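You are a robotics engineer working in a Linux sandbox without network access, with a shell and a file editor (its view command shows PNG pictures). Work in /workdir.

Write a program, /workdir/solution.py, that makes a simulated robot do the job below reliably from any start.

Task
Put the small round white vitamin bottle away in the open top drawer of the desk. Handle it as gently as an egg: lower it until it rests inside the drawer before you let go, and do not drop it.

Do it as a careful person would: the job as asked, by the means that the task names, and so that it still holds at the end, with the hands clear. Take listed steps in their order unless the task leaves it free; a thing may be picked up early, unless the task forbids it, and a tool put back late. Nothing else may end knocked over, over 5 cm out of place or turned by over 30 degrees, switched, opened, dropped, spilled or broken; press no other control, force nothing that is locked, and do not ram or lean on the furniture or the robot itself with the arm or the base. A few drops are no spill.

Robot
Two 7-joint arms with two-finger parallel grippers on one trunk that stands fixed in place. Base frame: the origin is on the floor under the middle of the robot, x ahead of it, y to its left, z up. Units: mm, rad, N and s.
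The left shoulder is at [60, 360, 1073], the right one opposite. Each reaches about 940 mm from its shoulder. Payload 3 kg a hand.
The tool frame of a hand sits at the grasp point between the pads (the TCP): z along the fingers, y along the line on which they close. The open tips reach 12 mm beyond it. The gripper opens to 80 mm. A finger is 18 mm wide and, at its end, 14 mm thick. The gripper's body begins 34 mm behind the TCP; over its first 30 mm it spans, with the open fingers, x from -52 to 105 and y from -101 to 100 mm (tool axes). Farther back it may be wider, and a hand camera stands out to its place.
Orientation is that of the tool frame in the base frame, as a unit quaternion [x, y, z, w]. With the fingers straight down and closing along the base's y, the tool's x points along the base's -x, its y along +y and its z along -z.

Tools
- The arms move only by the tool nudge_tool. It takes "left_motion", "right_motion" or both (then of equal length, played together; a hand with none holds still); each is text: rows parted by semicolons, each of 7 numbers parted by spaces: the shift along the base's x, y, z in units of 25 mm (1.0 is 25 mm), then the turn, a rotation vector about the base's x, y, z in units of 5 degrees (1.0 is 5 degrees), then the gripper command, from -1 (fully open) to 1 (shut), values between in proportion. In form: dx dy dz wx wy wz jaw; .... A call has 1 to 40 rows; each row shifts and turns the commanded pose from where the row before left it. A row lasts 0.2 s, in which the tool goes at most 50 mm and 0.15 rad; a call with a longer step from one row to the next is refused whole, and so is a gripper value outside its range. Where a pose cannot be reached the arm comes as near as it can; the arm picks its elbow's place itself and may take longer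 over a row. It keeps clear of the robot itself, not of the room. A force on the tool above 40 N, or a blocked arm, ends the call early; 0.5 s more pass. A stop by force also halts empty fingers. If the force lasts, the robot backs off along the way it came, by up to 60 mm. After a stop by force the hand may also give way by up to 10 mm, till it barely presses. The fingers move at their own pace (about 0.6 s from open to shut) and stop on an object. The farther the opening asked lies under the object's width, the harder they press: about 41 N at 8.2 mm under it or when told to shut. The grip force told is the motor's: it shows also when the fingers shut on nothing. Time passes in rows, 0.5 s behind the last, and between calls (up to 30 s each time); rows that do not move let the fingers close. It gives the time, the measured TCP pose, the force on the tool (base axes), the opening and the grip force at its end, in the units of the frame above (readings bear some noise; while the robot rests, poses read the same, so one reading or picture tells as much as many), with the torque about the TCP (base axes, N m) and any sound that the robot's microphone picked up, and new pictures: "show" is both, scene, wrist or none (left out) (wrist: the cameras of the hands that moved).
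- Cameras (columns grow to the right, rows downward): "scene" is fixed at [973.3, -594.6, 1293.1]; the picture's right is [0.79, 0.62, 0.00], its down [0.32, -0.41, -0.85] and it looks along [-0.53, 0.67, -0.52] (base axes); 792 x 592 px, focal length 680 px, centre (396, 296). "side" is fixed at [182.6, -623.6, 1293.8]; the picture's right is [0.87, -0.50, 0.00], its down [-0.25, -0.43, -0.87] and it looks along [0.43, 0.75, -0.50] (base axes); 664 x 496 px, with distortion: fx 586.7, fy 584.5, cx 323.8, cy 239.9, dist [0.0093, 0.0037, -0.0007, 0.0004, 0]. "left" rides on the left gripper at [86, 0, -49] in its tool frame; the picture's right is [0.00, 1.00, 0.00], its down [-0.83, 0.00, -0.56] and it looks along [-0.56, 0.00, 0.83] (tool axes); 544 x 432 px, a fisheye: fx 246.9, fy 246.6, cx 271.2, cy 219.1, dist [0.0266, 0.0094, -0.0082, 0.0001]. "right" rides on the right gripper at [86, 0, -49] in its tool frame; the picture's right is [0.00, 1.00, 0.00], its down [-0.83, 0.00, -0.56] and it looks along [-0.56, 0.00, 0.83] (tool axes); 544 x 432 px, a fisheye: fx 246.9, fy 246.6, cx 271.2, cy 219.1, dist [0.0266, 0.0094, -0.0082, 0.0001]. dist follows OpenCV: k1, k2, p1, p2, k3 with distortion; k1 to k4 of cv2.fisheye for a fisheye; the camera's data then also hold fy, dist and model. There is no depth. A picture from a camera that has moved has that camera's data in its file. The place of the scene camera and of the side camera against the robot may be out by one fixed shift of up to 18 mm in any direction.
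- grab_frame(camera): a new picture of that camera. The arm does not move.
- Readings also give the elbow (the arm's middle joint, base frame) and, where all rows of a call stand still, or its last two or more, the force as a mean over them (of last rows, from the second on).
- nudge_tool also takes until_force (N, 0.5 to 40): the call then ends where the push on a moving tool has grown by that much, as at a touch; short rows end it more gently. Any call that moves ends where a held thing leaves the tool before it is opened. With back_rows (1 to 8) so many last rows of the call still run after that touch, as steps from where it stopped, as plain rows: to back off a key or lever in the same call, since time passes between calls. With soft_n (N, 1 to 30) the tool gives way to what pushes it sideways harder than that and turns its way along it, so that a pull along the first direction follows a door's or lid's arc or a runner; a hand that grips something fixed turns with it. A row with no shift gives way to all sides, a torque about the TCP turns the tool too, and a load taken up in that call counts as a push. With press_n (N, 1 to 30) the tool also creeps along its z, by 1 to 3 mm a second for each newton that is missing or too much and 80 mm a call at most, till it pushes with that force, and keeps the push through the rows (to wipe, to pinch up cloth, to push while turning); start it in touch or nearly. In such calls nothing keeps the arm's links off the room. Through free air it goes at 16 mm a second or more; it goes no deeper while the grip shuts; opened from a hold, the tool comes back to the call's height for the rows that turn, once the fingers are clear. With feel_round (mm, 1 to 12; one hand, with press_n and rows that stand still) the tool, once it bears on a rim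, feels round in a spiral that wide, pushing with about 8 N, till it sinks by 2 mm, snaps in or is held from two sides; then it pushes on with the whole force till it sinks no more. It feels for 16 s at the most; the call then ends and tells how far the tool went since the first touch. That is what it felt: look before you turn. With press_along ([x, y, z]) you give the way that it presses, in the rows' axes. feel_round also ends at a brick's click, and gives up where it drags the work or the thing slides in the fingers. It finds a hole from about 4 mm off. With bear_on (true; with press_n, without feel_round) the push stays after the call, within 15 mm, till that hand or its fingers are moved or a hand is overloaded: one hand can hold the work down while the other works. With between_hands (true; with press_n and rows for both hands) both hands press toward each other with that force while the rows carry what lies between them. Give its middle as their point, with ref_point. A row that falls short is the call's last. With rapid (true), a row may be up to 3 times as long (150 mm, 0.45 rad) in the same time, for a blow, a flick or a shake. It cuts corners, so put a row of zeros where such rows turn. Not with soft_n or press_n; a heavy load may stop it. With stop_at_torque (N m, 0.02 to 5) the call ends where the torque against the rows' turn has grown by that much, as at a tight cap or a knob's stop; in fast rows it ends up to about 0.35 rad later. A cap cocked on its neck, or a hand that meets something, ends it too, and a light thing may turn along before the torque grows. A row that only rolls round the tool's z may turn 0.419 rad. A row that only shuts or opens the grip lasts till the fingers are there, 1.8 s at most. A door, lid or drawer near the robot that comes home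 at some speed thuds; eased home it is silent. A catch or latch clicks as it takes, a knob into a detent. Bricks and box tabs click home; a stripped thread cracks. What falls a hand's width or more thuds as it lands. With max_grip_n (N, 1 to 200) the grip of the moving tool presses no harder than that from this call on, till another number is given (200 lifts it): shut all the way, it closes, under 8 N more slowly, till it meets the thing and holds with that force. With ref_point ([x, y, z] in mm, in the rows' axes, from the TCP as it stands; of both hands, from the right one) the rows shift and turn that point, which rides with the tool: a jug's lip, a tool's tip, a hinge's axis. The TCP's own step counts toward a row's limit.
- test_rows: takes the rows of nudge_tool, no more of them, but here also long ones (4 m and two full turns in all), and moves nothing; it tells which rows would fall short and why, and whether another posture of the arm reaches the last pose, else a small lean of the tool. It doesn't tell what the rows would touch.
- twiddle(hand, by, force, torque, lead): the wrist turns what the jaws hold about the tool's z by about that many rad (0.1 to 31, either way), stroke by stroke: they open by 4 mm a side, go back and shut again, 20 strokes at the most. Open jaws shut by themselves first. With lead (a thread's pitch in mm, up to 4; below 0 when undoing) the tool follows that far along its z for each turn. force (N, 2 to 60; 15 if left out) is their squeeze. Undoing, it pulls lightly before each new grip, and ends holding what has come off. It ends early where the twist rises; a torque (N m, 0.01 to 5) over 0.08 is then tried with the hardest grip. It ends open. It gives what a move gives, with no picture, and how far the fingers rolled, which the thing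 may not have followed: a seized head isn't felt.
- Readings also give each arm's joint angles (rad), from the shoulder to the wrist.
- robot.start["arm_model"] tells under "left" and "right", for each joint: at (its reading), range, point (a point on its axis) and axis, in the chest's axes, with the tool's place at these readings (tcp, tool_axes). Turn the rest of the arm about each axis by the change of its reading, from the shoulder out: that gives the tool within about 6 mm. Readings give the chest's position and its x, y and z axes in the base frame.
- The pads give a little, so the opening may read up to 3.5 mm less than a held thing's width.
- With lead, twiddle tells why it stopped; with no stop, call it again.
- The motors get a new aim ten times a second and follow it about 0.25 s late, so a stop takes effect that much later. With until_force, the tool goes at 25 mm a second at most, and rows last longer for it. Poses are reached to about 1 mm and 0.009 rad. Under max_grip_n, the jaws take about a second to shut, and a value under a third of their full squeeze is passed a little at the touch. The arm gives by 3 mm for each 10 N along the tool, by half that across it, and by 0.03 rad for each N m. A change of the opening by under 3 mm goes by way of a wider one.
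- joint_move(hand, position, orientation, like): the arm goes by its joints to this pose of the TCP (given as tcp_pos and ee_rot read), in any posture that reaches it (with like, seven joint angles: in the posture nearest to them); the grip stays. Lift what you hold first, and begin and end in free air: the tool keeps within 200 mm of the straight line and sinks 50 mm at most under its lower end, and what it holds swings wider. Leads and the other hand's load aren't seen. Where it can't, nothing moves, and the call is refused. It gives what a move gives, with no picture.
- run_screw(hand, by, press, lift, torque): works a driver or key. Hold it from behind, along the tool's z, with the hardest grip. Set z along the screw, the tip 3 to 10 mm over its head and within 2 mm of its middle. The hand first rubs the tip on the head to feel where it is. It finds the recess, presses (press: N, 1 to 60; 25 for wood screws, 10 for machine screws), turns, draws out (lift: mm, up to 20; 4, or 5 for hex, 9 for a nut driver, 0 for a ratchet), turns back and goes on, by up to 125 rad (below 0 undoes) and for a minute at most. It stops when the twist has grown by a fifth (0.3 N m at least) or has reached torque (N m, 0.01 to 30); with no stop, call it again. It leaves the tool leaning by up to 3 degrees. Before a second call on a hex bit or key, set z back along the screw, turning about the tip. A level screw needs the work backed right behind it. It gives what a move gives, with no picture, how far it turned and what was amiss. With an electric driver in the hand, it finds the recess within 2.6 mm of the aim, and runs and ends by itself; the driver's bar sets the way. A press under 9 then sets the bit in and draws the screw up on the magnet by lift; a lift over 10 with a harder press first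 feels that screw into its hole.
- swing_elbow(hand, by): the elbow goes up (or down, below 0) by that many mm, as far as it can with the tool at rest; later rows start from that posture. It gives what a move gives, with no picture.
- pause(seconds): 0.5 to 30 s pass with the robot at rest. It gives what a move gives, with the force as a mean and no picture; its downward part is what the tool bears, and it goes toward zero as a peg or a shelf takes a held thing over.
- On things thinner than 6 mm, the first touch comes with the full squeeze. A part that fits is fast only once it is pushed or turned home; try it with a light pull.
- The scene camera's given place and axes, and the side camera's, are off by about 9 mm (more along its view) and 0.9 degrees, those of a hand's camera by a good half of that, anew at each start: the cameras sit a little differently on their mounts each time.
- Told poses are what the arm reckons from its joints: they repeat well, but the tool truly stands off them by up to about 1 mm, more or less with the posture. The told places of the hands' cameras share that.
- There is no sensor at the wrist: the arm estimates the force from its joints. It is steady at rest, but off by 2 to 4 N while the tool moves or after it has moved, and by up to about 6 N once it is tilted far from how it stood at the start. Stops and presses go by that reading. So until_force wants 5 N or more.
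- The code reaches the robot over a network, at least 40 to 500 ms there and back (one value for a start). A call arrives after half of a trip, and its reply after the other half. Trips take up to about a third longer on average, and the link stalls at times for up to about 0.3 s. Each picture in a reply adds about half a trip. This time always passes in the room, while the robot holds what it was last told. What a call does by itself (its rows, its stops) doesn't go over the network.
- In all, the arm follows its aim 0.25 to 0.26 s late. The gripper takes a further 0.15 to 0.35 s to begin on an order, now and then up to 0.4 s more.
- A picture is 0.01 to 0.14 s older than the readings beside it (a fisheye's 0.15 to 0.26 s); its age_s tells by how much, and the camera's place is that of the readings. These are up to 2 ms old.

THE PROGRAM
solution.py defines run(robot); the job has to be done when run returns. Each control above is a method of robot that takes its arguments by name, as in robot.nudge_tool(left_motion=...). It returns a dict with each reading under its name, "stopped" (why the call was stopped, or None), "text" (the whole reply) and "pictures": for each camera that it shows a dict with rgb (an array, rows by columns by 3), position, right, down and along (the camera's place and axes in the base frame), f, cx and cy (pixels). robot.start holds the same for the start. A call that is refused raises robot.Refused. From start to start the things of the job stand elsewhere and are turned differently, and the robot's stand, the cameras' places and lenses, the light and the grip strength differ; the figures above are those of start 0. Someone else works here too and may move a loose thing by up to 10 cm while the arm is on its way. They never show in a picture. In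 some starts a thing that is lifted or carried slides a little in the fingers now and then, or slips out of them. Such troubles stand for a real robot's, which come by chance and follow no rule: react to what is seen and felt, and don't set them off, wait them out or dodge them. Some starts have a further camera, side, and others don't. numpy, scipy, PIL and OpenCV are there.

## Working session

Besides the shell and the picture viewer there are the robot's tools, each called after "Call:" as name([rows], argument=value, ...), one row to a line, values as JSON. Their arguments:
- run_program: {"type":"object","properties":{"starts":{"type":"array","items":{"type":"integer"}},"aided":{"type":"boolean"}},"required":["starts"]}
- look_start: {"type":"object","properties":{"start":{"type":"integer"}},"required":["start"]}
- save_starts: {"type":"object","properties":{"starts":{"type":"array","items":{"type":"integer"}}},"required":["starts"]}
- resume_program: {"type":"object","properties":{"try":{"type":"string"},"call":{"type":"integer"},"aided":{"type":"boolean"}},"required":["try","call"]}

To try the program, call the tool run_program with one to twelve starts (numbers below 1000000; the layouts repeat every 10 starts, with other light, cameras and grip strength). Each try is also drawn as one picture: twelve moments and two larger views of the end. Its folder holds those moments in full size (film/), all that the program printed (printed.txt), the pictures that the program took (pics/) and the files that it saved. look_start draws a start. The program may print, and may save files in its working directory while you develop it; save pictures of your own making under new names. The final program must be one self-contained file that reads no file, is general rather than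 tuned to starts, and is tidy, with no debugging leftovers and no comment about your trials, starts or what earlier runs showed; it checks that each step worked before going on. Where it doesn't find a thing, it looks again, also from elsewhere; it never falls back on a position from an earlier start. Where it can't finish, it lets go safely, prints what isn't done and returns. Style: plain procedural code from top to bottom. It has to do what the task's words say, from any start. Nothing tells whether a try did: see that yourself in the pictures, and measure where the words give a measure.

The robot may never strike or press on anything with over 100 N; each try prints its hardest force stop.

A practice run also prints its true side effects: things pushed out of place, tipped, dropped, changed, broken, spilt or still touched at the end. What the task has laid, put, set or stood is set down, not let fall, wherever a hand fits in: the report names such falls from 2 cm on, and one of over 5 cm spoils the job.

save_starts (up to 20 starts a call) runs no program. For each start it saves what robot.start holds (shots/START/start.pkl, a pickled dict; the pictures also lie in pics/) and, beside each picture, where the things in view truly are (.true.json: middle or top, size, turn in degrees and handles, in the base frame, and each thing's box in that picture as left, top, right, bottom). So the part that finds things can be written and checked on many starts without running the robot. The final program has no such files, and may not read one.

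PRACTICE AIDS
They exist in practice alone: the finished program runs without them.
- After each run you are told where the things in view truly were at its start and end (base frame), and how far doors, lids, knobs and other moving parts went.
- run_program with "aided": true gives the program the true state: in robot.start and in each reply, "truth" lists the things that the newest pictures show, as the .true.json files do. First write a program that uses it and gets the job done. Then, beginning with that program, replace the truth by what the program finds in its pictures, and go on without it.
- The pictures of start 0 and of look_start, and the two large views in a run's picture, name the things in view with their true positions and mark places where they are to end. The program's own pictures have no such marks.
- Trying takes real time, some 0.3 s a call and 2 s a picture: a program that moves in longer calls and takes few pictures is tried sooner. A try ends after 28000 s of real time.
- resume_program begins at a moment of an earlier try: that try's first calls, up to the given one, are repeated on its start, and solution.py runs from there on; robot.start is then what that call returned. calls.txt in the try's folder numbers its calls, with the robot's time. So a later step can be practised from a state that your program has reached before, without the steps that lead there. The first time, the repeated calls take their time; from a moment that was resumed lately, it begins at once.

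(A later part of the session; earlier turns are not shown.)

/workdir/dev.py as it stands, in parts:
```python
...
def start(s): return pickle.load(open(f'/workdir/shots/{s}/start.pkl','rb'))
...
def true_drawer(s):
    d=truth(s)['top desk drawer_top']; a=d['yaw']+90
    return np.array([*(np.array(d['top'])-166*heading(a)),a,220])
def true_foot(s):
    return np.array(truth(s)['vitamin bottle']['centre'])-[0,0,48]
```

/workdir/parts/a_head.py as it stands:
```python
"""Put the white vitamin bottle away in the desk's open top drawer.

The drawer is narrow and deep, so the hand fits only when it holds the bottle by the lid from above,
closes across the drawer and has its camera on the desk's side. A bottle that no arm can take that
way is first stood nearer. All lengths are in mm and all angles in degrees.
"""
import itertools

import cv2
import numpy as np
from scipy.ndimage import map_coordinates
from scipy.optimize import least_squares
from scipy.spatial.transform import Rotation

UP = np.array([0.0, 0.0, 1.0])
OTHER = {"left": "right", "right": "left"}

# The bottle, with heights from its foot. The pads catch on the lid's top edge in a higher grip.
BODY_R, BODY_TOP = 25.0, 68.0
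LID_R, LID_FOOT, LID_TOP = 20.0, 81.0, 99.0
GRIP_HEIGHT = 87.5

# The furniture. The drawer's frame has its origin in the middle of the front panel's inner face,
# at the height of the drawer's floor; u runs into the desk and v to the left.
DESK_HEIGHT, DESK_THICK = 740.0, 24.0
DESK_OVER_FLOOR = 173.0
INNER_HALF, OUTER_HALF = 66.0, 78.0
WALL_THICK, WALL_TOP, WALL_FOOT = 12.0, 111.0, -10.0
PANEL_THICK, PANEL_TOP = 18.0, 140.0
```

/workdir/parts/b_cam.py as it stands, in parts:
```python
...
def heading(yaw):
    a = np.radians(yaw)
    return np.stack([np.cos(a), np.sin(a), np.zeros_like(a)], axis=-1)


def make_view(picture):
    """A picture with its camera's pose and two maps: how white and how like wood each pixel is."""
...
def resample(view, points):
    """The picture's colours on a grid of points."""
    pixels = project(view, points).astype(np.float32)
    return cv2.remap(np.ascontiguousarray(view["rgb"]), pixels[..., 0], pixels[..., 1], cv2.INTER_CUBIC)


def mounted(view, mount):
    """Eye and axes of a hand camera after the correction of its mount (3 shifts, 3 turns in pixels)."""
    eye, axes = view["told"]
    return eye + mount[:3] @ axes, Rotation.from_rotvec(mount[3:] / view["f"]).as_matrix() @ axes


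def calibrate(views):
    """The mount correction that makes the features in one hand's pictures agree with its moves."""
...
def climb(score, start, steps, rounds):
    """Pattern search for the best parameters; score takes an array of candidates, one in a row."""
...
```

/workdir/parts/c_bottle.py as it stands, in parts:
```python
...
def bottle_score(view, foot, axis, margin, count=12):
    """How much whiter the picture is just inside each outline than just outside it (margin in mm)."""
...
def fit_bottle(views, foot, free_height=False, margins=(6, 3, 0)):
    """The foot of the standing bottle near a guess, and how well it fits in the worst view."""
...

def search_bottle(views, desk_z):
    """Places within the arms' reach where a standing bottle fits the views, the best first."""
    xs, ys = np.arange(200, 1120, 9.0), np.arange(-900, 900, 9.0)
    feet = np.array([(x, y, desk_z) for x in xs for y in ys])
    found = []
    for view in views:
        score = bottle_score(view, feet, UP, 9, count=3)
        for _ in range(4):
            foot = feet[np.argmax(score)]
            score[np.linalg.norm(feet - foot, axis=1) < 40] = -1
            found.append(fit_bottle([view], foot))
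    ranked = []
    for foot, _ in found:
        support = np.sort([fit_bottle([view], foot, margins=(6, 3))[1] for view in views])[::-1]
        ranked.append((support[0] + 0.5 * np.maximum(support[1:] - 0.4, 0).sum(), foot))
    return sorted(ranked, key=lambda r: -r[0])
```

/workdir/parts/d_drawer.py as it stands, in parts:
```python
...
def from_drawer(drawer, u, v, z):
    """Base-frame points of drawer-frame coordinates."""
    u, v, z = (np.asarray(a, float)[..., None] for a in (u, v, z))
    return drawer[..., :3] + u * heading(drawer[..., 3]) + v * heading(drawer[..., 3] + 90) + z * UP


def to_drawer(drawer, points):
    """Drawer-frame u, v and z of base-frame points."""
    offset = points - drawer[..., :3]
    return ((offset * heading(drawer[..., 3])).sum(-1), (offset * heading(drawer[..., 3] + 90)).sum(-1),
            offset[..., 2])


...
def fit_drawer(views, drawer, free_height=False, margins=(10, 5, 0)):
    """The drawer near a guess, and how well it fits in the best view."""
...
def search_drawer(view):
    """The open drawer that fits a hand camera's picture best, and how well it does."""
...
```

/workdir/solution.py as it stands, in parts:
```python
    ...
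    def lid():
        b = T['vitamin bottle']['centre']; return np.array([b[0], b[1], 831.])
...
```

View /workdir/v/a.png

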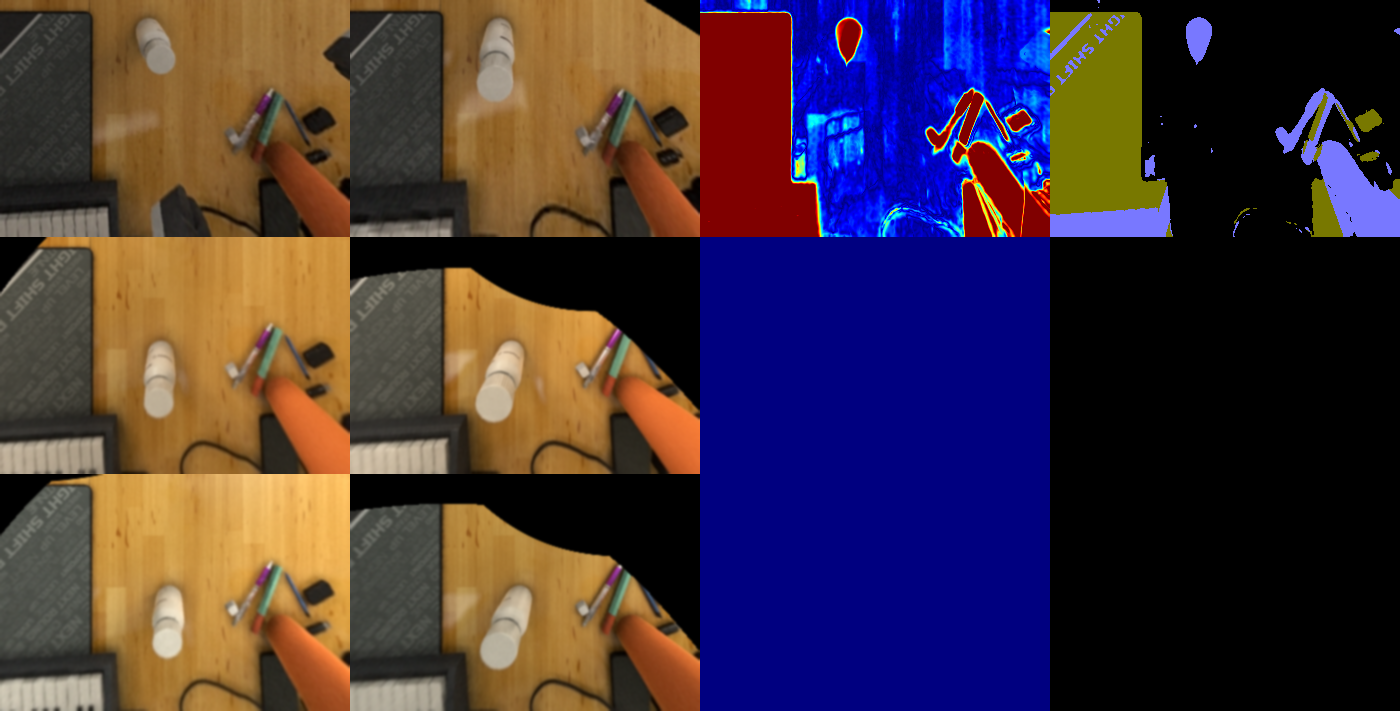

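```bash
cd /workdir && python - <<'EOF'
import re
s=open('parts/c_bottle.py').read()
i=s.index('def search_bottle')
s=s[:i]+'''def search_bottle(view, centre, radius):
    """The places round a centre where a standing bottle fits a view, each with its fit, the best first."""
    steps = np.arange(-radius, radius + 1, 9.0)
    feet = centre + np.array([(x, y, 0) for x in steps for y in steps])
    score = bottle_score(view, feet, UP, 9, count=3)
    found = []
    for _ in range(4):
        foot = feet[np.argmax(score)]
        score[np.linalg.norm(feet - foot, axis=1) < 30] = -1
        found.append(fit_bottle([view], foot))
    return sorted(found, key=lambda f: -f[1])


def best_bottle(views):
    """The foot of the bottle that stands on the desk by most of the views, or None."""
    best, best_support = None, BOTTLE_FITS
    for view in views:
        for foot, score in search_bottle(view, np.array([600, 0, DESK_HEIGHT]), 650):
            others = [fit_bottle([other], foot, margins=(6, 3))[1] for other in views if other is not view]
            support = score + 0.5 * sum(max(s - 0.4, 0) for s in others)
            if score > BOTTLE_FITS and support > best_support:
                best, best_support = foot, support
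    return best


def hang(tcp, yaw, holds):
    """Foot and axis of a bottle in the hand. A hold: offset ahead and to the left, depth of the foot, tilt."""
    ahead, left, depth, tilt = (holds[..., i, None] for i in range(4))
    axis = np.cos(np.radians(tilt)) * UP + np.sin(np.radians(tilt)) * heading(yaw)
    return tcp + ahead * heading(yaw) + left * heading(yaw + 90) - depth * axis, axis


def fit_hold(view, tcp, yaw, hold):
    """How the bottle sits between the fingers, starting from a guess, and how well that fits."""
    for margin in (5, 2.5, 0):
        size = max(margin, 1.2)
        hold = climb(lambda holds: bottle_score(view, *hang(tcp, yaw, holds), margin, count=18),
                     hold, [size] * 4, 2 if margin else 4)
    return hold, bottle_score(view, *hang(tcp, yaw, hold[None]), 2)[0]
'''
open('parts/c_bottle.py','w').write(s)
s=open('parts/a_head.py').read()
s=s.replace("from scipy.ndimage import map_coordinates","from scipy.ndimage import distance_transform_edt, map_coordinates")
s+='''
# The robot.
SHOULDER = {"left": np.array([60.0, 360.0, 1073.0]), "right": np.array([60.0, -360.0, 1073.0])}
WRIST_BACK, WRIST_OFFSET, MAX_STRETCH = 207.0, 88.0, 700.0
ROLL_MIDDLE, ROLL_RANGE = {"left": -45.0, "right": 45.0}, 150.0
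HAND_FRONT, HAND_BACK, HAND_HALF = 52.0, 110.0, 101.0
FINGERS_DOWN = Rotation.from_quat([0, 1, 0, 0])

# How the work is done.
GRIP_FORCE, TOUCH_FORCE, BUMP_FORCE = 12.0, 5.0, 8.0
OPEN_WIDE, OPEN_NARROW = 80.0, 54.0
TRAVEL_HEIGHT, HOVER, CARRY = DESK_HEIGHT + 220, 45.0, 28.0
DRAWER_LEANS = (0, -5, -10, -15)
BOTTLE_FITS, DRAWER_FITS = 0.62, 0.55
'''
open('parts/a_head.py','w').write(s)
EOF
cat > parts/e_room.py <<'EOF'


# ---------------------------------------------------------------- free room

def log_colours(view, points):
    return np.log(cv2.GaussianBlur(resample(view, points).astype(np.float32), (0, 0), 1.2) + 8)


def desk_clutter(views, drawer, foot):
    """Points of the desk that show as bare wood in no view, with weights: the dark mat counts little."""
    u, v = np.meshgrid(drawer[4] + np.arange(10, 600, 5.0), np.arange(-700, 750, 5.0), indexing="ij")
    points = from_drawer(drawer, u, v, DESK_OVER_FLOOR)
    colours = np.array([log_colours(view, points) for view in views])
    rim = colours[:, :3].reshape(-1, 3)
    warmth = rim[:, 0] - rim[:, 2]
    wood = np.median(rim[warmth >= 0.6 * np.percentile(warmth, 98)], axis=0)
    covered = np.linalg.norm(np.diff(colours - wood) * [2, 1], axis=-1).min(0) > 0.28
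    covered = cv2.morphologyEx(covered.astype(np.uint8), cv2.MORPH_OPEN, np.ones((2, 2), np.uint8)) > 0
    for view in views:
        shadow = foot + np.linspace(0, 1, 6)[:, None] * (foot - view["eye"]) * [1, 1, 0] * 0.45
        covered &= np.linalg.norm((points[..., None, :] - shadow)[..., :2], axis=-1).min(-1) > BODY_R + 8
    dark = colours[..., 0].max(0) < wood[0] - 0.5
    return points[covered], np.where(dark, 0.05, 1.0)[covered]


def free_spot(view, drawer):
    """The middle of the widest bare place on the drawer's floor that the hand can get at, and its radius."""
    cell = 0.5
    u, v = np.meshgrid(np.arange(WALL_THICK, drawer[4] - 40, cell), np.arange(-50, 50, cell), indexing="ij")
    colours = log_colours(view, from_drawer(drawer, u, v, 5))
    yellow = cv2.GaussianBlur(colours[..., 1] - colours[..., 2], (0, 0), 1.5)
    room = cell * distance_transform_edt(yellow > np.percentile(yellow, 60) - 0.2)
    room = cv2.GaussianBlur(room.astype(np.float32), (0, 0), 2)
    allowed = (u > HAND_FRONT + 20) & (u < max(drawer[4] - HAND_BACK - 12, HAND_FRONT + 22)) & (abs(v) <= 9)
    best = np.unravel_index(np.argmax(np.where(allowed, np.minimum(room, 35) - 0.03 * abs(v), -1)), u.shape)
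    trace(picture=np.hstack([np.exp(colours)[..., ::-1] * 1.5, np.dstack([room * 8] * 3)]), mark=best)
    return from_drawer(drawer, u[best], v[best], 0), room[best]


# ---------------------------------------------------------------- planning
# A hand's attitude is a yaw, the heading from its camera to its fingers, and a lean: above zero,
# the wrist leans toward the camera's side. The bottle is set down with the lean it was taken with.

def azimuth(hand, point):
    return np.degrees(np.arctan2(point[1] - SHOULDER[hand][1], point[0] - SHOULDER[hand][0]))


def wound(hand, point, yaw):
    """The same heading, counted within the turn that the wrist's last joint has."""
    middle = azimuth(hand, point) + ROLL_MIDDLE[hand]
    return middle + (yaw - middle + 180) % 360 - 180


def stretch(hand, point, yaw, lean):
    """How far the wrist is from the shoulder."""
    along = np.sin(np.radians(lean)) * heading(yaw) - np.cos(np.radians(lean)) * UP
    flange = point - WRIST_BACK * along - SHOULDER[hand]
    return np.hypot(flange @ along, np.linalg.norm(np.cross(flange, along)) - WRIST_OFFSET)


def strain(hand, point, yaw, lean):
    """A cost that is zero well within the arm's reach and infinite beyond it."""
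    reach = stretch(hand, point, yaw, lean)
    if reach > MAX_STRETCH or abs(wound(hand, point, yaw) - azimuth(hand, point) - ROLL_MIDDLE[hand]) > ROLL_RANGE:
        return np.inf
    return 0.4 * max(reach - MAX_STRETCH + 20, 0)


def within_reach(hand, point, yaw, lean):
    """The point, drawn toward the shoulder as far as the arm needs."""
    for _ in range(200):
        if stretch(hand, point, yaw, lean) < MAX_STRETCH:
            break
        point = point - 4 * heading(azimuth(hand, point))
    return point


def drawer_yaw(hand, drawer, lean):
    """The cost of reaching into the drawer with that lean, and the yaw that does it best."""
    point = from_drawer(drawer, drawer[4] - HAND_BACK - 18, 0, GRIP_HEIGHT)
    return min((strain(hand, point, drawer[3] + 180 + off, lean) + 0.2 * abs(off), drawer[3] + 180 + off)
               for off in range(-24, 25, 3))


def crowding(clutter, foot, yaw):
    """A cost for the things that stand under the hand's body."""
    points, weights = clutter
    ahead, left = (points - foot) @ heading(yaw), (points - foot) @ heading(yaw + 90)
    return 0.25 * weights[(ahead > -HAND_BACK - 15) & (ahead < HAND_FRONT + 15) & (abs(left) < HAND_HALF + 10)].sum()


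def plan_grip(foot, drawer, clutter):
    """Hand, yaw and lean for taking the bottle, and whether that grip gets it into the drawer; or None."""
    point, options = foot + GRIP_HEIGHT * UP, []
    for hand in SHOULDER:
        entry = {lean: drawer_yaw(hand, drawer, lean)[0] for lean in DRAWER_LEANS}
        for off in range(-180, 180, 10):
            yaw = azimuth(hand, point) + off
            cost = crowding(clutter, foot, yaw) + 0.02 * abs(off)
            for lean in DRAWER_LEANS:
                options.append((cost + strain(hand, point, yaw, lean) + entry[lean] - lean, hand, yaw, lean, True))
            for lean in range(0, 41, 5):
                options.append((cost + strain(hand, point, yaw, lean) + 50 + lean, hand, yaw, lean, False))
    best = min(options)
    return best[1:] if np.isfinite(best[0]) else None


def plan_stopover(hand, lean, foot, drawer, clutter):
    """A bare place on the desk where this hand can stand the bottle for a grip that fits the drawer."""
    entries = [(taker, tilt, drawer_yaw(taker, drawer, tilt)[0]) for taker in SHOULDER for tilt in DRAWER_LEANS]
    best, best_cost = None, np.inf
    for back, v in itertools.product(range(42, 130, 10), range(-400, 500, 15)):
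        spot = from_drawer(drawer, drawer[4] + back, v, DESK_OVER_FLOOR)
        if (np.linalg.norm(clutter[0] - spot, axis=1) < BODY_R + 15).any():
            continue
        point = spot + GRIP_HEIGHT * UP
        cost = min(entry - tilt + strain(taker, point + 5 * heading(azimuth(taker, point)),
                                         azimuth(taker, point) + 4 * ROLL_MIDDLE[taker] * (tilt < 0), tilt)
                   for taker, tilt, entry in entries)
        cost += strain(hand, point, azimuth(hand, point), lean) + 0.01 * np.linalg.norm(spot - foot)
        cost += 0.12 * max(70 - back, 0)
        if cost < best_cost:
            best, best_cost = spot, cost
    return best
EOF
cat > t9.py <<'EOF'
from dev import *
for s in range(10):
    st=start(s); V={k:make_view(p) for k,p in st['pictures'].items()}
    d=true_drawer(s); d[4]=222; f=true_foot(s)
    t=time.time()
    cl=desk_clutter([V['left']],d,f)
    p=plan_grip(f,d,cl); o=''
    if not p[3]:
        sp=plan_stopover(p[0],p[2],f,d,cl)
        o=f'stop {np.round(to_drawer(d,sp))[:2]-[222,0]} then {plan_grip(sp,d,desk_clutter([V["left"]],d,f))}' if sp is not None else 'NO STOP'
    print(s,p,'off',round(p[1]-azimuth(p[0],f)),drawer_yaw(p[0],d,p[2]),o,'%.1fs'%(time.time()-t))
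EOF
cat >> dev.py <<'EOF'
def trace(*a,**k): pass
np.set_printoptions(legacy='1.25')
EOF
python t9.py
```

```text
0 ('right', 1.8171790266899777, 0, True) off -40 (3.0, 210.0)  0.1s
1 ('left', -18.948414803507312, 20, False) off 0 (2.5842506967971532, 192.0) stop [122. 275.] then ('left', 8.500750286448351, 0, True) 0.5s
2 ('right', -128.49117142935478, -10, True) off -170 (3.0, 210.0)  0.1s
3 ('left', -201.93042475921087, -15, True) off -180 (0.0, 180.0)  0.1s
4 ('left', 45.02525439947815, 0, True) off 50 (7.83219116066125, 225.0)  0.1s
5 ('right', -2.1724297978959797, 0, True) off -40 (3.0, 210.0)  0.1s
6 ('right', 208.56232970624689, -15, True) off 170 (2.4000000000000004, 213.0)  0.1s
7 ('left', 29.978430118283853, 0, True) off 40 (5.931792568080573, 225.0)  0.1s
8 ('left', -2.017412507826719, 0, False) off 0 (inf, 201.0) stop [ 42. 305.] then ('right', 216.09028825766612, -15, True) 0.5s
9 ('left', -151.88978430071185, -10, True) off -150 (9.319616669061588, 216.0)  0.1s
```

```bash
cd /workdir && cat > parts/f_move.py <<'EOF'


# ---------------------------------------------------------------- moving
# "job" holds the robot, its last reply, and for each hand its jaws, attitude, views and camera mount.

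def tcp(job, hand):
    return np.array(job["now"][hand + "_tcp_pos"], float)


def spin(yaw):
    return Rotation.from_euler("z", yaw, degrees=True)


def play(job, hand, rows, **options):
    """Run rows of six numbers with the hand's jaws as set. False if the call was stopped or refused."""
    jaw = 1 - job["opening"][hand] / 40
    text = [" ".join(f"{value:.4f}" for value in (*row, jaw)) for row in rows]
    for first in range(0, len(text), 40):
        try:
            job["now"] = job["robot"].nudge_tool(**{hand + "_motion": ";".join(text[first:first + 40])}, **options)
        except job["robot"].Refused as refusal:
            print("A move was refused:", refusal)
            return False
        trace(hand, reply=job["now"], options=options)
        if job["now"]["stopped"]:
            return False
    return True


def move(job, hand, target, attitude=None, step=35.0, **options):
    """Take the tool in a straight line to a point and an attitude (yaw, lean). True if it got there."""
    job["attitude"][hand] = yaw, lean = attitude or job["attitude"][hand]
    start, turned = tcp(job, hand), Rotation.from_quat(job["now"][hand + "_ee_rot"])
    across = turned.apply([0, 1, 0])
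    start_yaw = wound(hand, start, np.degrees(np.arctan2(-across[0], across[1])))
    swing = wound(hand, target, yaw) - start_yaw
    start_tilt = spin(-start_yaw) * turned
    tilting = (Rotation.from_euler("y", -lean, degrees=True) * FINGERS_DOWN * start_tilt.inv()).as_rotvec()
    angle = np.hypot(swing, np.degrees(np.linalg.norm(tilting)))
    count = int(max(np.linalg.norm(target - start) / step, angle / min(7, step / 3))) + 1
    rows = []
    for part in np.arange(1, count + 1) / count:
        previous, turned = turned, spin(start_yaw + part * swing) * Rotation.from_rotvec(part * tilting) * start_tilt
        rows.append([*(target - start) / count / 25, *np.degrees((turned * previous.inv()).as_rotvec()) / 5])
    if not play(job, hand, rows + [[0] * 6] * 2, **options):
        return False
    askew = np.degrees((Rotation.from_quat(job["now"][hand + "_ee_rot"]) * turned.inv()).magnitude())
    trace("  off", tcp(job, hand) - target, askew)
    return np.linalg.norm(tcp(job, hand) - target) < 3 and askew < 2


def rise(job, hand, height):
    """Go straight up to a height, if the tool is lower."""
    here = tcp(job, hand)
    if here[2] < height - 5:
        move(job, hand, np.array([here[0], here[1], height]), step=20)


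def travel(job, hand, target, attitude):
    """Take the empty hand to a point high over the desk."""
    rise(job, hand, TRAVEL_HEIGHT)
    job["opening"][hand] = OPEN_WIDE
    return move(job, hand, within_reach(hand, target, *attitude), attitude)


def park(job, hand):
    place = SHOULDER[hand] * [0, 1.2, 1] + [400, 0, 25]
    if np.linalg.norm(tcp(job, hand) - place) > 20:
        travel(job, hand, place, (0, 0))


def set_jaws(job, hand, opening):
    """Open or close the fingers and wait till they stand or hold with the gentle grip."""
    job["opening"][hand] = opening
    for _ in range(6):
        play(job, hand, [[0] * 6] * 3, max_grip_n=GRIP_FORCE)
        if abs(job["now"][hand + "_grip_width"] - opening) < 1.5:
            break
        if opening == 0 and job["now"][hand + "_finger_force"] > 0.7 * GRIP_FORCE:
            break


def holds_lid(job, hand):
    return job["opening"][hand] == 0 and abs(job["now"][hand + "_grip_width"] - 2 * LID_R + 1) < 3.5


def look(job, hand):
    """A new view from the hand's camera."""
    view = make_view(job["robot"].grab_frame(camera=hand)["pictures"][hand])
    view["eye"], view["axes"] = mounted(view, job["mount"][hand])
    return view
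EOF
cat > parts/g_job.py <<'EOF'


# ---------------------------------------------------------------- finding things

def look_round(job):
    """Views from both hands at further places, one after another."""
    for hand, inward in (("right", 1), ("left", -1)):
        park(job, OTHER[hand])
        for x, y, yaw, lean in ((450, 200, 0, 10), (550, 380, 30, 15), (480, -50, -30, 15)):
            place = np.array([x, SHOULDER[hand][1] + inward * y, TRAVEL_HEIGHT + 130])
            travel(job, hand, place, (inward * yaw, lean))
            yield look(job, hand)


def find_drawer(job):
    drawer, score = max((search_drawer(views[0]) for views in job["views"].values()), key=lambda f: f[1])
    further = look_round(job)
    while score < DRAWER_FITS:
        view = next(further, None)
        if view is None:
            return None
        drawer, score = search_drawer(view)
    trace("drawer", drawer, score)
    return drawer


def find_bottle(job, views):
    foot = best_bottle(views)
    further = look_round(job)
    while foot is None:
        view = next(further, None)
        if view is None:
            return None
        foot = best_bottle([view])
    return foot


def survey(job, hand, foot):
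    """Look at the desk round the bottle; at first from three sides, which also calibrates the camera."""
    toward, views = azimuth(hand, foot), job["views"][hand]
    poses = [(70, 270, 45, -8), (70, 230, -45, 0), (40, 220, 0, 25)] if len(views) < 4 else [(60, 240, 0, 10)]
    fresh = []
    for back, height, turn, lean in poses:
        travel(job, hand, foot - back * heading(toward) + height * UP, (toward + turn, lean))
        fresh.append(look(job, hand))
    if len(views) < 4:
        views += fresh
        job["mount"][hand] = calibrate(views)
        for view in views:
            view["eye"], view["axes"] = mounted(view, job["mount"][hand])
        trace("mount", hand, job["mount"][hand])
        drawer, score = fit_drawer(views[:1], job["drawer"], margins=(16, 10, 5, 0))
        trace("drawer", drawer, score)
        if score > 0.7:
            job["drawer"] = drawer
    return fresh


def locate(views, guess):
    """The bottle's foot by the last view and those earlier ones in which it stood there too; or None."""
    foot, score = search_bottle(views[-1], np.array([guess[0], guess[1], DESK_HEIGHT]), 144)[0]
    trace("seen", foot, score)
    if score < BOTTLE_FITS:
        return None
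    fits = [fit_bottle([view], foot, margins=(6, 3)) for view in views]
    agreeing = [view for view, (place, fit) in zip(views, fits)
                if fit > BOTTLE_FITS and np.linalg.norm(place - foot) < 7]
    foot, score = fit_bottle(agreeing or views[-1:], foot)
    trace("located", len(agreeing), foot, score, "free", fit_bottle(agreeing or views[-1:], foot, True)[0])
    return foot


# ---------------------------------------------------------------- handling the bottle

def take(job, hand, foot, attitude, views):
    """Grip the lid. Gives the bottle's foot as last seen (None if lost from view) and whether it is held."""
    travel(job, hand, np.array([foot[0], foot[1], TRAVEL_HEIGHT]), attitude)
    for height, allowed in ((HOVER, 12), (0, 4)):
        arrived = move(job, hand, foot + (GRIP_HEIGHT + height) * UP, step=5, until_force=BUMP_FORCE)
        views = views + [look(job, hand)]
        planned, foot = foot, locate(views, foot)
        if not arrived or foot is None or np.linalg.norm(foot - planned) > allowed:
            return foot, False
    move(job, hand, foot + GRIP_HEIGHT * UP)
    set_jaws(job, hand, OPEN_NARROW - 4)
    set_jaws(job, hand, 0)
    if not holds_lid(job, hand):
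        set_jaws(job, hand, OPEN_WIDE)
        return foot, False
    offset = tcp(job, hand) - foot
    job["hold"] = np.array([-offset @ heading(attitude[0]), 0, offset[2], 0])
    seen, score = fit_hold(look(job, hand), tcp(job, hand), attitude[0], job["hold"])
    job["hold_bias"] = seen - job["hold"]
    trace("hold", job["hold"], seen, score)
    return foot, True


def seen_hold(job, hand, view, guess):
    """The bottle's place against the fingers in a view, free of the camera's own error; or None."""
    seen, score = fit_hold(view, tcp(job, hand), job["attitude"][hand][0], guess + job["hold_bias"])
    trace("in hand", seen - job["hold_bias"], score)
    return seen - job["hold_bias"] if score > 0.45 else None


def still_held(job, hand, view=None):
    """Check the grip, and note how far the bottle has slid in it."""
    if not holds_lid(job, hand):
        return False
    hold = seen_hold(job, hand, view or look(job, hand), job["hold"])
    if hold is not None and np.abs(hold - job["hold"]).max() > 1.2:
        job["hold"] = hold * [1, 0, 1, 1]
    return True


def carry(job, hand, foot, yaw=None, step=14.0, **options):
    """Bring the held bottle's foot to a point. True if it got there and is still held."""
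    last_yaw, lean = job["attitude"][hand]
    yaw = last_yaw if yaw is None else yaw
    target = within_reach(hand, foot - hang(np.zeros(3), yaw, job["hold"])[0], yaw, lean - 1)
    return move(job, hand, target, (yaw, lean), step=step, **options) and holds_lid(job, hand)


def lower(job, hand, spot):
    """Lower the bottle slowly till it is felt to rest. True if that is on the surface at the spot."""
    if not (carry(job, hand, spot + 20 * UP, step=5, until_force=BUMP_FORCE) and still_held(job, hand)):
        return False
    if not carry(job, hand, spot + 14 * UP, step=3, until_force=BUMP_FORCE):
        return False
    move(job, hand, tcp(job, hand) - 22 * UP, step=0.7, until_force=TOUCH_FORCE)
    touched = bool(job["now"]["stopped"])
    if not still_held(job, hand):
        return False
    above = hang(tcp(job, hand), job["attitude"][hand][0], job["hold"])[0][2] - spot[2]
    trace("touch", touched, above)
    return touched and above < 4.5


def let_go(job, hand):
    """Open the fingers round the resting bottle and rise. True if it stayed where it stood."""
    for _ in range(4):
        set_jaws(job, hand, OPEN_NARROW)
        hold = seen_hold(job, hand, look(job, hand), job["hold"])
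        if hold is None or abs(hold[1]) < 3.5:
            move(job, hand, tcp(job, hand) + 6 * UP, step=1.5)
            after = seen_hold(job, hand, look(job, hand), job["hold"] + [0, 0, 4, 0])
            if after is None or after[2] > job["hold"][2] + 3:
                move(job, hand, tcp(job, hand) + 40 * UP, step=5)
                return True
            move(job, hand, tcp(job, hand) - 6 * UP, step=1, until_force=TOUCH_FORCE)
        trace("SNAG")
        move(job, hand, tcp(job, hand) - max(job["hold"][2] - GRIP_HEIGHT + 1, 1) * UP, step=0.7, until_force=10)
        set_jaws(job, hand, 0)
        still_held(job, hand)
    return False


def stand_on_desk(job, hand, spot):
    """Carry the bottle low over the desk and stand it on a spot."""
    yaw = job["attitude"][hand][0]
    if not np.isfinite(strain(hand, spot + GRIP_HEIGHT * UP, *job["attitude"][hand])):
        yaw = azimuth(hand, spot)
    return carry(job, hand, spot + CARRY * UP, yaw) and lower(job, hand, spot) and let_go(job, hand)


def stand_in_drawer(job, hand):
    """Carry the bottle along the desk and over the drawer, and stand it on a bare place of its floor."""
    drawer = job["drawer"]
    yaw = drawer_yaw(hand, drawer, job["attitude"][hand][1])[1]
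    side = np.clip(to_drawer(drawer, tcp(job, hand))[1], -30, 30)
    for u, v in ((drawer[4] + 35, side), (HAND_FRONT + 5, 0)):
        if not (carry(job, hand, from_drawer(drawer, u, v, DESK_OVER_FLOOR + CARRY), yaw) and still_held(job, hand)):
            return False
    for nudge in (0, 2, -2, 0):
        if not carry(job, hand, from_drawer(drawer, HAND_FRONT + 5, 0, PANEL_TOP), step=5, until_force=BUMP_FORCE):
            return False
        view = look(job, hand)
        if not still_held(job, hand, view):
            return False
        fitted, score = fit_drawer([view], drawer)
        trace("drawer", fitted, score)
        if score > 0.35:
            drawer = job["drawer"] = fitted
        spot, room = free_spot(view, drawer)
        trace("spot", spot, room, to_drawer(drawer, spot))
        spot = spot + nudge * heading(drawer[3])
        if carry(job, hand, spot + PANEL_TOP * UP, step=8) and lower(job, hand, spot):
            return let_go(job, hand)
        if not holds_lid(job, hand):
            return False
        carry(job, hand, spot + PANEL_TOP * UP, step=8)
    return False


def stands_in_drawer(job, hand):
    """Look into the drawer from above for the standing bottle."""
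    drawer = job["drawer"]
    rise(job, hand, drawer[2] + DESK_OVER_FLOOR + 90)
    foot, score = search_bottle(look(job, hand), from_drawer(drawer, drawer[4] / 2, 0, 0), 99)[0]
    u, v, _ = to_drawer(drawer, foot)
    trace("final", foot, score, u, v)
    return score > 0.5 and 0 < u < drawer[4] and abs(v) < INNER_HALF


# ---------------------------------------------------------------- the job

def put_away(job):
    """Do the job. Gives None when it is done, else what is amiss."""
    job["drawer"] = find_drawer(job)
    if job["drawer"] is None:
        return "the open drawer was not found"
    views = [make_view(picture) for picture in job["robot"].start["pictures"].values()]
    clutter, foot = (np.zeros((0, 3)), np.zeros(0)), None
    for _ in range(12):
        if foot is None:
            foot, views = find_bottle(job, views), []
        if foot is None:
            return "no standing bottle was found on the desk"
        plan = plan_grip(foot, job["drawer"], clutter)
        trace("plan", foot, plan)
        if plan is None:
            return "the bottle is out of reach"
        hand = plan[0]
        park(job, OTHER[hand])
        fresh = survey(job, hand, foot)
        foot = locate(fresh, foot)
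        if foot is None:
            views = fresh[-1:]
            continue
        clutter = desk_clutter(job["views"][hand] + fresh[-1:], job["drawer"], foot)
        plan = plan_grip(foot, job["drawer"], clutter)
        trace("plan", foot, plan)
        if plan is None or plan[0] != hand:
            continue
        _, yaw, lean, direct = plan
        stopover = None if direct else plan_stopover(hand, lean, foot, job["drawer"], clutter)
        if not direct and stopover is None:
            return "there is no free place on the desk from which the bottle gets into the drawer"
        foot, held = take(job, hand, foot, (yaw, lean), fresh)
        if not held:
            continue
        if carry(job, hand, foot + CARRY * UP, step=5) and still_held(job, hand):
            if direct and stand_in_drawer(job, hand):
                if stands_in_drawer(job, hand):
                    rise(job, hand, TRAVEL_HEIGHT)
                    return None
            elif not direct and stand_on_desk(job, hand, stopover):
                foot = stopover
        if holds_lid(job, hand):
            return "the bottle is still held"
        trace("again")
    return "the bottle could not be taken"


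def run(robot):
    hands = list(SHOULDER)
    job = {"robot": robot, "now": robot.start,
           "opening": {hand: OPEN_WIDE for hand in hands},
           "attitude": {hand: (0, 0) for hand in hands},
           "mount": {hand: np.zeros(6) for hand in hands},
           "views": {hand: [make_view(robot.start["pictures"][hand])] for hand in hands}}
    amiss = put_away(job)
    print(f"Not done: {amiss}." if amiss else "The bottle stands in the drawer.")
EOF
cat > tracer.py <<'EOF'


import sys
_T = {'n': 0}
def trace(*a, reply=None, options=None, picture=None, mark=None):
    np.set_printoptions(precision=2, suppress=True, linewidth=200, legacy='1.25')
    if picture is not None:
        im = np.clip(picture, 0, 255).astype(np.uint8).copy()
        cv2.circle(im, (int(mark[1]), int(mark[0])), 50, (0, 255, 0), 1)
        _T['n'] += 1
        cv2.imwrite('gap%d.png' % _T['n'], im)
        return
    if reply is not None:
        h = a[0]
        extra = [l for l in reply['text'].split('\n') if 'sound' in l or ':' not in l]
        a = ('   ', h[0], reply['time_s'], reply[h + '_tcp_pos'], 'F', reply.get(h + '_mean force', reply[h + '_force']), 'w', reply[h + '_grip_width'], reply[h + '_finger_force'], reply['stopped'] or '', extra or '')
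    with open('trace.txt', 'a') as f:
        print(*[round(x, 2) if isinstance(x, float) else x for x in a], file=f)
EOF
cat > build.py <<'EOF'
import glob,sys
src=''.join(open(f).read() for f in sorted(glob.glob('/workdir/parts/*.py')))
if sys.argv[1:]==['final']:
    src=''.join(l for l in src.splitlines(True) if not l.strip().startswith('trace('))
else:
    src+=open('/workdir/tracer.py').read()
compile(src,'solution.py','exec')
open('/workdir/solution.py','w').write(src)
print(len(src.splitlines()),'lines')
EOF
python build.py
```

```text
813 lines
```

Call:
run_program(starts=[100,101])

```text
start 100: the program ran to its end; ended at 164 s after 66 calls; force stops 0; side effects: none; picture: runs/010_start100/film.png
truly, at the start (base frame, mm): vitamin bottle middle [620.0, 141.0, 788.0], turned -164.0 degrees; top desk drawer top [711.0, -117.0, 567.0], turned -45.0 degrees; lid middle [620.0, 141.0, 830.0], turned -164.0 degrees; drinking straw middle [594.0, 508.0, 844.0], turned -47.0 degrees; spare keycap middle [649.0, 403.0, 745.0], turned -10.0 degrees; ballpoint pen middle [599.0, 410.0, 746.0], turned 14.0 degrees; plastic cup middle [611.0, 503.0, 820.0], turned -45.0 degrees; felt marker middle [584.0, 435.0, 746.0], turned -66.0 degrees; marker cap middle [633.0, 457.0, 747.0], turned -66.0 degrees; short pen middle [539.0, 476.0, 743.0], turned 73.0 degrees; earbud case lid middle [508.0, 499.0, 751.0], turned to -0.0 degrees (shut 0.0, open 105.0); empty earbud case middle [508.0, 499.0, 744.0], turned -15.0 degrees; laptop cable plug middle [856.0, 546.0, 918.0], turned -28.0 degrees; low c synth key middle [920.0, 324.0, 777.0], slid to -0.0 (shut 0.0, open 6.0); laptop control key middle [896.0, 531.0, 932.0], slid to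 -0.0 (shut 0.0, open 1.0); memory stick middle [557.0, 550.0, 745.0], turned 155.0 degrees
truly, at the end (base frame, mm): vitamin bottle middle [655.0, -188.0, 615.0], turned 54.0 degrees; top desk drawer top [711.0, -117.0, 567.0], turned -45.0 degrees; lid middle [655.0, -188.0, 657.0], turned 54.0 degrees; drinking straw middle [594.0, 508.0, 844.0], turned -47.0 degrees; top desk drawer middle [691.0, -137.0, 609.0], slid to 280.0 (shut 0.0, open 290.0); plastic cup middle [611.0, 503.0, 820.0], turned -45.0 degrees; earbud case lid middle [508.0, 499.0, 751.0], turned to -0.0 degrees (shut 0.0, open 105.0); empty earbud case middle [508.0, 499.0, 744.0], turned -15.0 degrees; short pen middle [539.0, 476.0, 743.0], turned 73.0 degrees; eraser middle [687.0, -150.0, 573.0], turned -46.0 degrees; usb stick middle [623.0, -203.0, 571.0], turned -52.0 degrees; felt marker middle [584.0, 435.0, 746.0], turned -66.0 degrees; highlighter middle [736.0, -92.0, 576.0], turned -42.0 degrees; memory stick middle [557.0, 550.0, 745.0], turned 155.0 degrees; ballpoint pen middle [599.0, 410.0, 746.0], turned 14.0 degrees; taped cardboard box middle [419.0, 733.0, 817.0], turned -45.0 degrees
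truly, parts that move: earbud case lid turns from 0 (shut) to 105 (open) degrees: -0 at the start, -0 to -0 on the way, -0 at the end; low c synth key slides from 0 (shut) to 6 (open) mm: -0 at the start, -0 to -0 on the way, -0 at the end; laptop control key slides from 0 (shut) to 1 (open) mm: -0 at the start, -0 to -0 on the way, -0 at the end; top desk drawer slides from 0 (shut) to 290 (open) mm: 280 at the start, 280 to 280 on the way, 280 at the end; low d synth key slides from 0 (shut) to 6 (open) mm: -0 at the start, -0 to -0 on the way, -0 at the end; low e synth key slides from 0 (shut) to 6 (open) mm: -0 at the start, -0 to -0 on the way, -0 at the end; low f synth key slides from 0 (shut) to 6 (open) mm: -0 at the start, -0 to -0 on the way, -0 at the end; low g synth key slides from 0 (shut) to 6 (open) mm: -0 at the start, -0 to -0 on the way, -0 at the end
The bottle stands in the drawer.

start 101: the program ran to its end; ended at 184 s after 83 calls; force stops 0; side effects: vitamins/cap is still touched; picture: runs/010_start101/film.png
truly, at the start (base frame, mm): vitamin bottle middle [861.0, 85.0, 788.0], turned -58.0 degrees; top desk drawer top [570.0, -186.0, 567.0], turned -90.0 degrees; lid middle [861.0, 85.0, 830.0], turned -58.0 degrees; ballpoint pen middle [864.0, 266.0, 746.0], turned -31.0 degrees; felt marker middle [870.0, 294.0, 746.0], turned -111.0 degrees; drinking straw middle [929.0, 339.0, 844.0], turned -92.0 degrees; spare keycap middle [894.0, 226.0, 745.0], turned -55.0 degrees; plastic cup middle [938.0, 323.0, 820.0], turned -90.0 degrees; short pen middle [868.0, 355.0, 743.0], turned 28.0 degrees; earbud case lid middle [862.0, 393.0, 751.0], turned to -0.0 degrees (shut 0.0, open 105.0); marker cap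 middle [921.0, 275.0, 747.0], turned -111.0 degrees; empty earbud case middle [862.0, 393.0, 744.0], turned -60.0 degrees; top desk drawer middle [541.0, -186.0, 609.0], slid to 280.0 (shut 0.0, open 290.0)
truly, at the end (base frame, mm): vitamin bottle middle [486.0, -192.0, 755.0], turned 144.0 degrees; top desk drawer top [570.0, -186.0, 567.0], turned -90.0 degrees; lid middle [487.0, -193.0, 798.0], turned 144.0 degrees; top desk drawer middle [541.0, -186.0, 609.0], slid to 280.0 (shut 0.0, open 290.0); eraser middle [530.0, -192.0, 573.0], turned -91.0 degrees; usb stick middle [452.0, -186.0, 571.0], turned -95.0 degrees; highlighter middle [605.0, -186.0, 576.0], turned -87.0 degrees; usb stick middle [680.0, -192.0, 571.0], turned -83.0 degrees
truly, parts that move: earbud case lid turns from 0 (shut) to 105 (open) degrees: -0 at the start, -0 to -0 on the way, -0 at the end; top desk drawer slides from 0 (shut) to 290 (open) mm: 280 at the start, 280 to 280 on the way, 280 at the end; low c synth key slides from 0 (shut) to 6 (open) mm: -0 at the start, -0 to -0 on the way, -0 at the end; low d synth key slides from 0 (shut) to 6 (open) mm: -0 at the start, -0 to -0 on the way, -0 at the end; low e synth key slides from 0 (shut) to 6 (open) mm: -0 at the start, -0 to -0 on the way, -0 at the end; low c sharp synth key slides from 0 (shut) to 6 (open) mm: -0 at the start, -0 to -0 on the way, -0 at the end; low f synth key slides from 0 (shut) to 6 (open) mm: -0 at the start, -0 to -0 on the way, -0 at the end; low d sharp synth key slides from 0 (shut) to 6 (open) mm: -0 at the start, -0 to -0 on the way, -0 at the end
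Not done: the bottle is still held.
```

```bash
cd /workdir && cut -c1-170 runs/010_start100/trace.txt | grep -v '  off' | cut -c1-150; echo; grep -v '  off' runs/010_start101/trace.txt | tail -32 | cut -c1-230
```

```text
drawer [ 594.75 -236.5   567.     44.5   222.75] 0.90220356
plan [620.5  143.12 740.  ] ('right', 41.91229299705657, 0, True)
    l 4.8 [399.5, 432.2, 1097.4] F [-0.84, 0.99, -1.42] w 79.9 0.0  
    r 8.7 [569.1, 96.0, 1010.3] F [0.57, 0.44, 1.1] w 79.9 0.1  
    r 13.3 [567.6, 95.9, 970.7] F [0.06, 0.41, 0.35] w 79.9 0.1  
    r 16.9 [591.0, 117.2, 960.6] F [-1.39, 0.8, 0.38] w 79.9 0.0  
mount right [ 1.11 -3.46  3.77 -0.21 -1.57  1.97]
drawer [ 592.25 -235.    567.     45.    219.  ] 0.90073234
seen [617.69 139.19 740.  ] 0.96
located 3 [618.62 140.12 740.  ] 0.89 free [620.12 141.44 736.25]
plan [618.62 140.12 740.  ] ('right', -8.162595828052957, 0, True)
    r 21.1 [618.7, 140.4, 959.4] F [-0.25, 0.72, 0.16] w 79.9 0.1  
    r 26.0 [619.0, 140.6, 872.5] F [-0.42, 0.47, 1.27] w 79.9 0.0  
seen [616.75 141.44 740.  ] 0.94
located 4 [618.62 140.88 740.  ] 0.87 free [619.38 141.25 737.19]
    r 30.2 [618.8, 140.0, 827.9] F [-0.5, 0.86, 0.29] w 79.9 0.0  
seen [616.94 141.81 740.  ] 0.85
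located 5 [618.25 141.06 740.  ] 0.8 free [619.   141.25 737.94]
    r 32.6 [618.4, 141.4, 826.8] F [-0.3, 0.61, -0.03] w 79.9 0.1  
    r 36.0 [618.6, 141.2, 827.1] F [-0.24, 0.8, -0.12] w 50.3 0.1  
    r 38.6 [618.6, 141.2, 827.1] F [-0.27, 0.71, -0.03] w 38.8 11.9  
hold [-0.33  0.   87.1   0.  ] [-0.08  0.15 88.6   0.8 ] 0.79
    r 41.8 [618.1, 141.2, 855.8] F [-1.04, 0.41, -1.95] w 38.8 11.0  
in hand [-0.08  0.6  87.45  0.35] 0.84
    r 51.4 [730.9, -7.4, 856.0] F [-1.3, 0.0, 0.0] w 38.8 11.0  
    r 54.2 [750.1, -32.9, 855.5] F [0.13, 0.44, -1.09] w 38.8 11.3  
in hand [ 1.02 -0.45 84.65  1.55] 0.64
    r 59.2 [631.4, -194.6, 852.1] F [-0.11, -0.36, -0.79] w 38.8 11.7  
in hand [-0.23 -0.6  86.9  -0.05] 0.87
    r 63.6 [632.5, -194.5, 793.4] F [-0.86, 0.57, 0.69] w 38.8 11.4  
in hand [-3.08  0.15 86.95 -2.05] 0.85
drawer [ 596.25 -230.5   567.     45.    156.  ] 0.52379405
spot [ 654.59 -184.89  567.  ] 13.618911 (73.50000000000006, -9.00000000000005, array(0.))
    r 66.4 [654.8, -185.0, 794.1] F [-0.48, -0.07, -0.03] w 38.8 11.1  
    r 72.7 [654.8, -184.9, 674.1] F [-0.72, 0.46, 0.06] w 38.8 11.4  
in hand [-1.98  0.   87.05 -1.6 ] 0.86
    r 75.4 [655.0, -184.9, 667.7] F [-0.43, 0.06, -0.26] w 38.8 11.2  
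    r 78.4 [654.9, -184.9, 663.7] F [-0.6, 0.8, 1.2] w 38.8 11.4 stopped in row 10 (right hand): the force on the tool changed by as much as was asked
in hand [-2.43 -0.3  87.45 -2.  ] 0.83
touch True 9.81
    r 83.8 [654.2, -185.3, 794.1] F [-1.12, 0.07, -0.86] w 38.8 11.2  
    r 86.0 [636.9, -190.0, 793.5] F [-0.62, -0.03, -0.86] w 38.8 11.6  
in hand [-2.03 -0.3  87.05 -1.35] 0.85
drawer [ 596.5  -230.    567.     44.92  152.5 ] 0.46933955
spot [ 651.73 -181.29  567.  ] 14.315061 (73.50000000000003, -4.500000000000021, array(0.))
    r 88.7 [653.1, -179.6, 794.1] F [-1.27, -0.1, -0.32] w 38.8 11.6  
    r 95.0 [652.7, -179.8, 673.7] F [-0.38, 0.23, 0.19] w 38.8 11.5  
in hand [-2.28 -0.15 87.05 -1.45] 0.87
    r 97.5 [653.6, -179.7, 668.6] F [-0.22, 0.87, 0.45] w 38.8 11.4  
    r 101.1 [654.3, -179.3, 662.1] F [-0.1, 0.7, 1.6] w 38.8 11.4 stopped in row 13 (right hand): the force on the tool changed by as much as was aske
in hand [-1.98 -0.3  87.25 -2.  ] 0.85
touch True 8.21
    r 106.6 [651.4, -179.8, 794.2] F [0.2, 0.17, -0.99] w 38.8 11.0  
    r 108.7 [637.1, -189.5, 794.0] F [-0.12, 1.03, -0.51] w 38.8 10.9  
in hand [-1.93 -0.1  87.4  -1.2 ] 0.85
drawer [ 597.   -230.    567.     45.17  144.25] 0.47180635
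spot [ 655.2  -184.22  567.  ] 16.548313 (73.49999999999991, -8.99999999999995, array(0.))
    r 111.4 [653.9, -185.7, 793.9] F [-1.17, 0.02, -0.24] w 38.8 11.7  
    r 117.8 [654.0, -185.9, 674.4] F [-0.32, 0.23, -0.99] w 38.8 10.4  
in hand [ 0.52 -0.45 87.05  0.15] 0.87
    r 120.4 [654.2, -185.5, 668.5] F [0.05, 0.46, -0.7] w 38.8 11.9  
    r 124.1 [654.4, -185.4, 660.9] F [0.2, 0.3, 0.7] w 38.8 11.7 stopped in row 14 (right hand): the force on the tool changed by as much as was asked
in hand [-2.08 -0.45 87.25 -1.65] 0.83
touch True 6.69
    r 129.5 [654.1, -185.8, 793.2] F [-0.84, -0.06, -0.35] w 38.8 11.6  
    r 131.8 [638.1, -189.3, 795.0] F [-0.52, 0.34, -0.79] w 38.8 11.7  
in hand [ 0.27 -0.6  87.8   0.25] 0.84
drawer [ 596.5  -230.    567.     44.92  139.25] 0.4741024
spot [ 654.9  -184.48  567.  ] 20.576807 (73.49999999999996, -8.999999999999943, array(0.))
    r 134.5 [654.4, -184.8, 793.9] F [-0.83, -0.7, -1.14] w 38.8 11.1  
    r 140.7 [654.2, -183.9, 674.6] F [-0.08, -0.13, -0.14] w 38.8 11.2  
in hand [-2.73  0.   87.   -1.95] 0.87
    r 143.3 [655.6, -185.0, 667.7] F [-0.05, 0.43, 0.03] w 38.8 11.0  
    r 148.4 [655.9, -184.8, 655.0] F [-0.4, -0.8, 0.1] w 38.8 11.6 stopped in row 20 (right hand): the force on the tool changed by as much as was ask
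in hand [-1.48  0.15 87.2  -1.5 ] 0.77
touch True 0.83
    r 151.0 [655.9, -184.8, 655.1] F [-0.03, -0.61, 0.09] w 53.7 0.0  
in hand [-1.03  0.45 87.35 -1.15] 0.82
    r 154.2 [655.2, -185.1, 661.2] F [-0.72, 0.29, 1.05] w 53.7 0.0  
in hand [-2.03  0.45 93.2  -1.25] 0.83
    r 157.9 [655.0, -184.8, 701.1] F [-0.67, 0.51, -0.06] w 53.7 0.1  
    r 160.8 [654.9, -185.0, 829.7] F [-0.81, 0.0, 0.2] w 53.7 0.0  
final [ 656.87 -184.59  567.  ] 0.89 74.81 -10.47
    r 164.2 [655.5, -184.9, 959.8] F [-0.96, 0.57, 0.19] w 53.7 0.0  

    l 122.9 [475.4, -192.1, 793.2] F [1.0, -0.08, -1.73] w 39.3 11.2  
    l 128.9 [476.0, -192.3, 673.0] F [1.63, -0.48, 0.03] w 39.3 12.1  
in hand [-1.79 -0.65 86.95 -0.15] 0.91
    l 130.9 [475.1, -192.9, 667.7] F [1.22, -0.8, -0.56] w 39.3 11.3  
    l 134.1 [476.0, -193.2, 663.1] F [1.4, -0.3, 0.6] w 39.3 11.7 stopped in row 12 (left hand): the force on the tool changed by as much as was asked; the commanded pose now lies on the row's line, as far along as the tool got 
in hand [-1.59 -0.95 86.75 -0.1 ] 0.89
touch True 9.66
    l 139.1 [475.2, -192.5, 793.6] F [1.46, -0.14, -1.28] w 39.3 11.8  
    l 141.1 [457.4, -185.9, 794.3] F [1.2, -0.65, -0.54] w 39.3 12.0  
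in hand [-1.39 -1.1  86.85 -0.15] 0.97
drawer [ 404.   -185.75  567.     -0.17  228.5 ] 0.52344394
spot [ 490.47 -195.    567.  ] 25.960482 (86.49999999999994, -8.999999999999977, array(0.))
    l 143.6 [485.3, -195.4, 792.6] F [2.0, -0.46, -1.08] w 39.3 11.8  
    l 149.5 [485.6, -195.1, 673.4] F [1.84, -0.49, -0.72] w 39.3 11.7  
in hand [-1.19 -1.25 86.95  0.6 ] 0.88
    l 151.6 [486.0, -194.8, 667.8] F [1.6, -0.11, -0.74] w 39.3 11.8  
    l 155.9 [487.0, -195.7, 658.6] F [1.5, -1.1, 0.7] w 39.3 11.7 stopped in row 18 (left hand): the force on the tool changed by as much as was asked; the commanded pose now lies on the row's line, as far along as the tool got 
in hand [-1.84 -1.15 86.95 -1.35] 0.86
touch True 4.67
    l 160.9 [487.5, -195.4, 794.2] F [1.06, -0.62, -1.52] w 39.3 12.4  
    l 163.3 [461.9, -185.5, 794.5] F [1.9, -0.51, -1.08] w 39.3 11.7  
in hand [-1.29 -1.1  86.6  -0.75] 0.98
drawer [ 404.   -185.75  567.     -0.17  205.  ] 0.5040702
spot [ 486.48 -192.99  567.  ] 23.987797 (82.50000000000003, -6.9999999999999885, array(0.))
    l 165.8 [486.4, -193.2, 794.2] F [0.82, -0.19, -1.28] w 39.3 11.8  
    l 171.9 [486.3, -193.7, 674.1] F [1.36, -0.15, -0.35] w 39.3 11.8  
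in hand [-1.04 -0.95 87.05 -0.6 ] 0.89
    l 174.2 [486.5, -192.6, 667.7] F [0.85, -0.55, -0.45] w 39.3 11.6  
    l 178.4 [487.2, -193.1, 658.5] F [1.5, -0.8, 0.6] w 39.3 12.1 stopped in row 17 (left hand): the force on the tool changed by as much as was asked; the commanded pose now lies on the row's line, as far along as the tool got 
in hand [-1.54 -1.1  86.9  -1.3 ] 0.87
touch True 4.57
    l 183.4 [486.9, -192.8, 794.8] F [-0.59, -0.08, 0.22] w 39.3 12.3  
```

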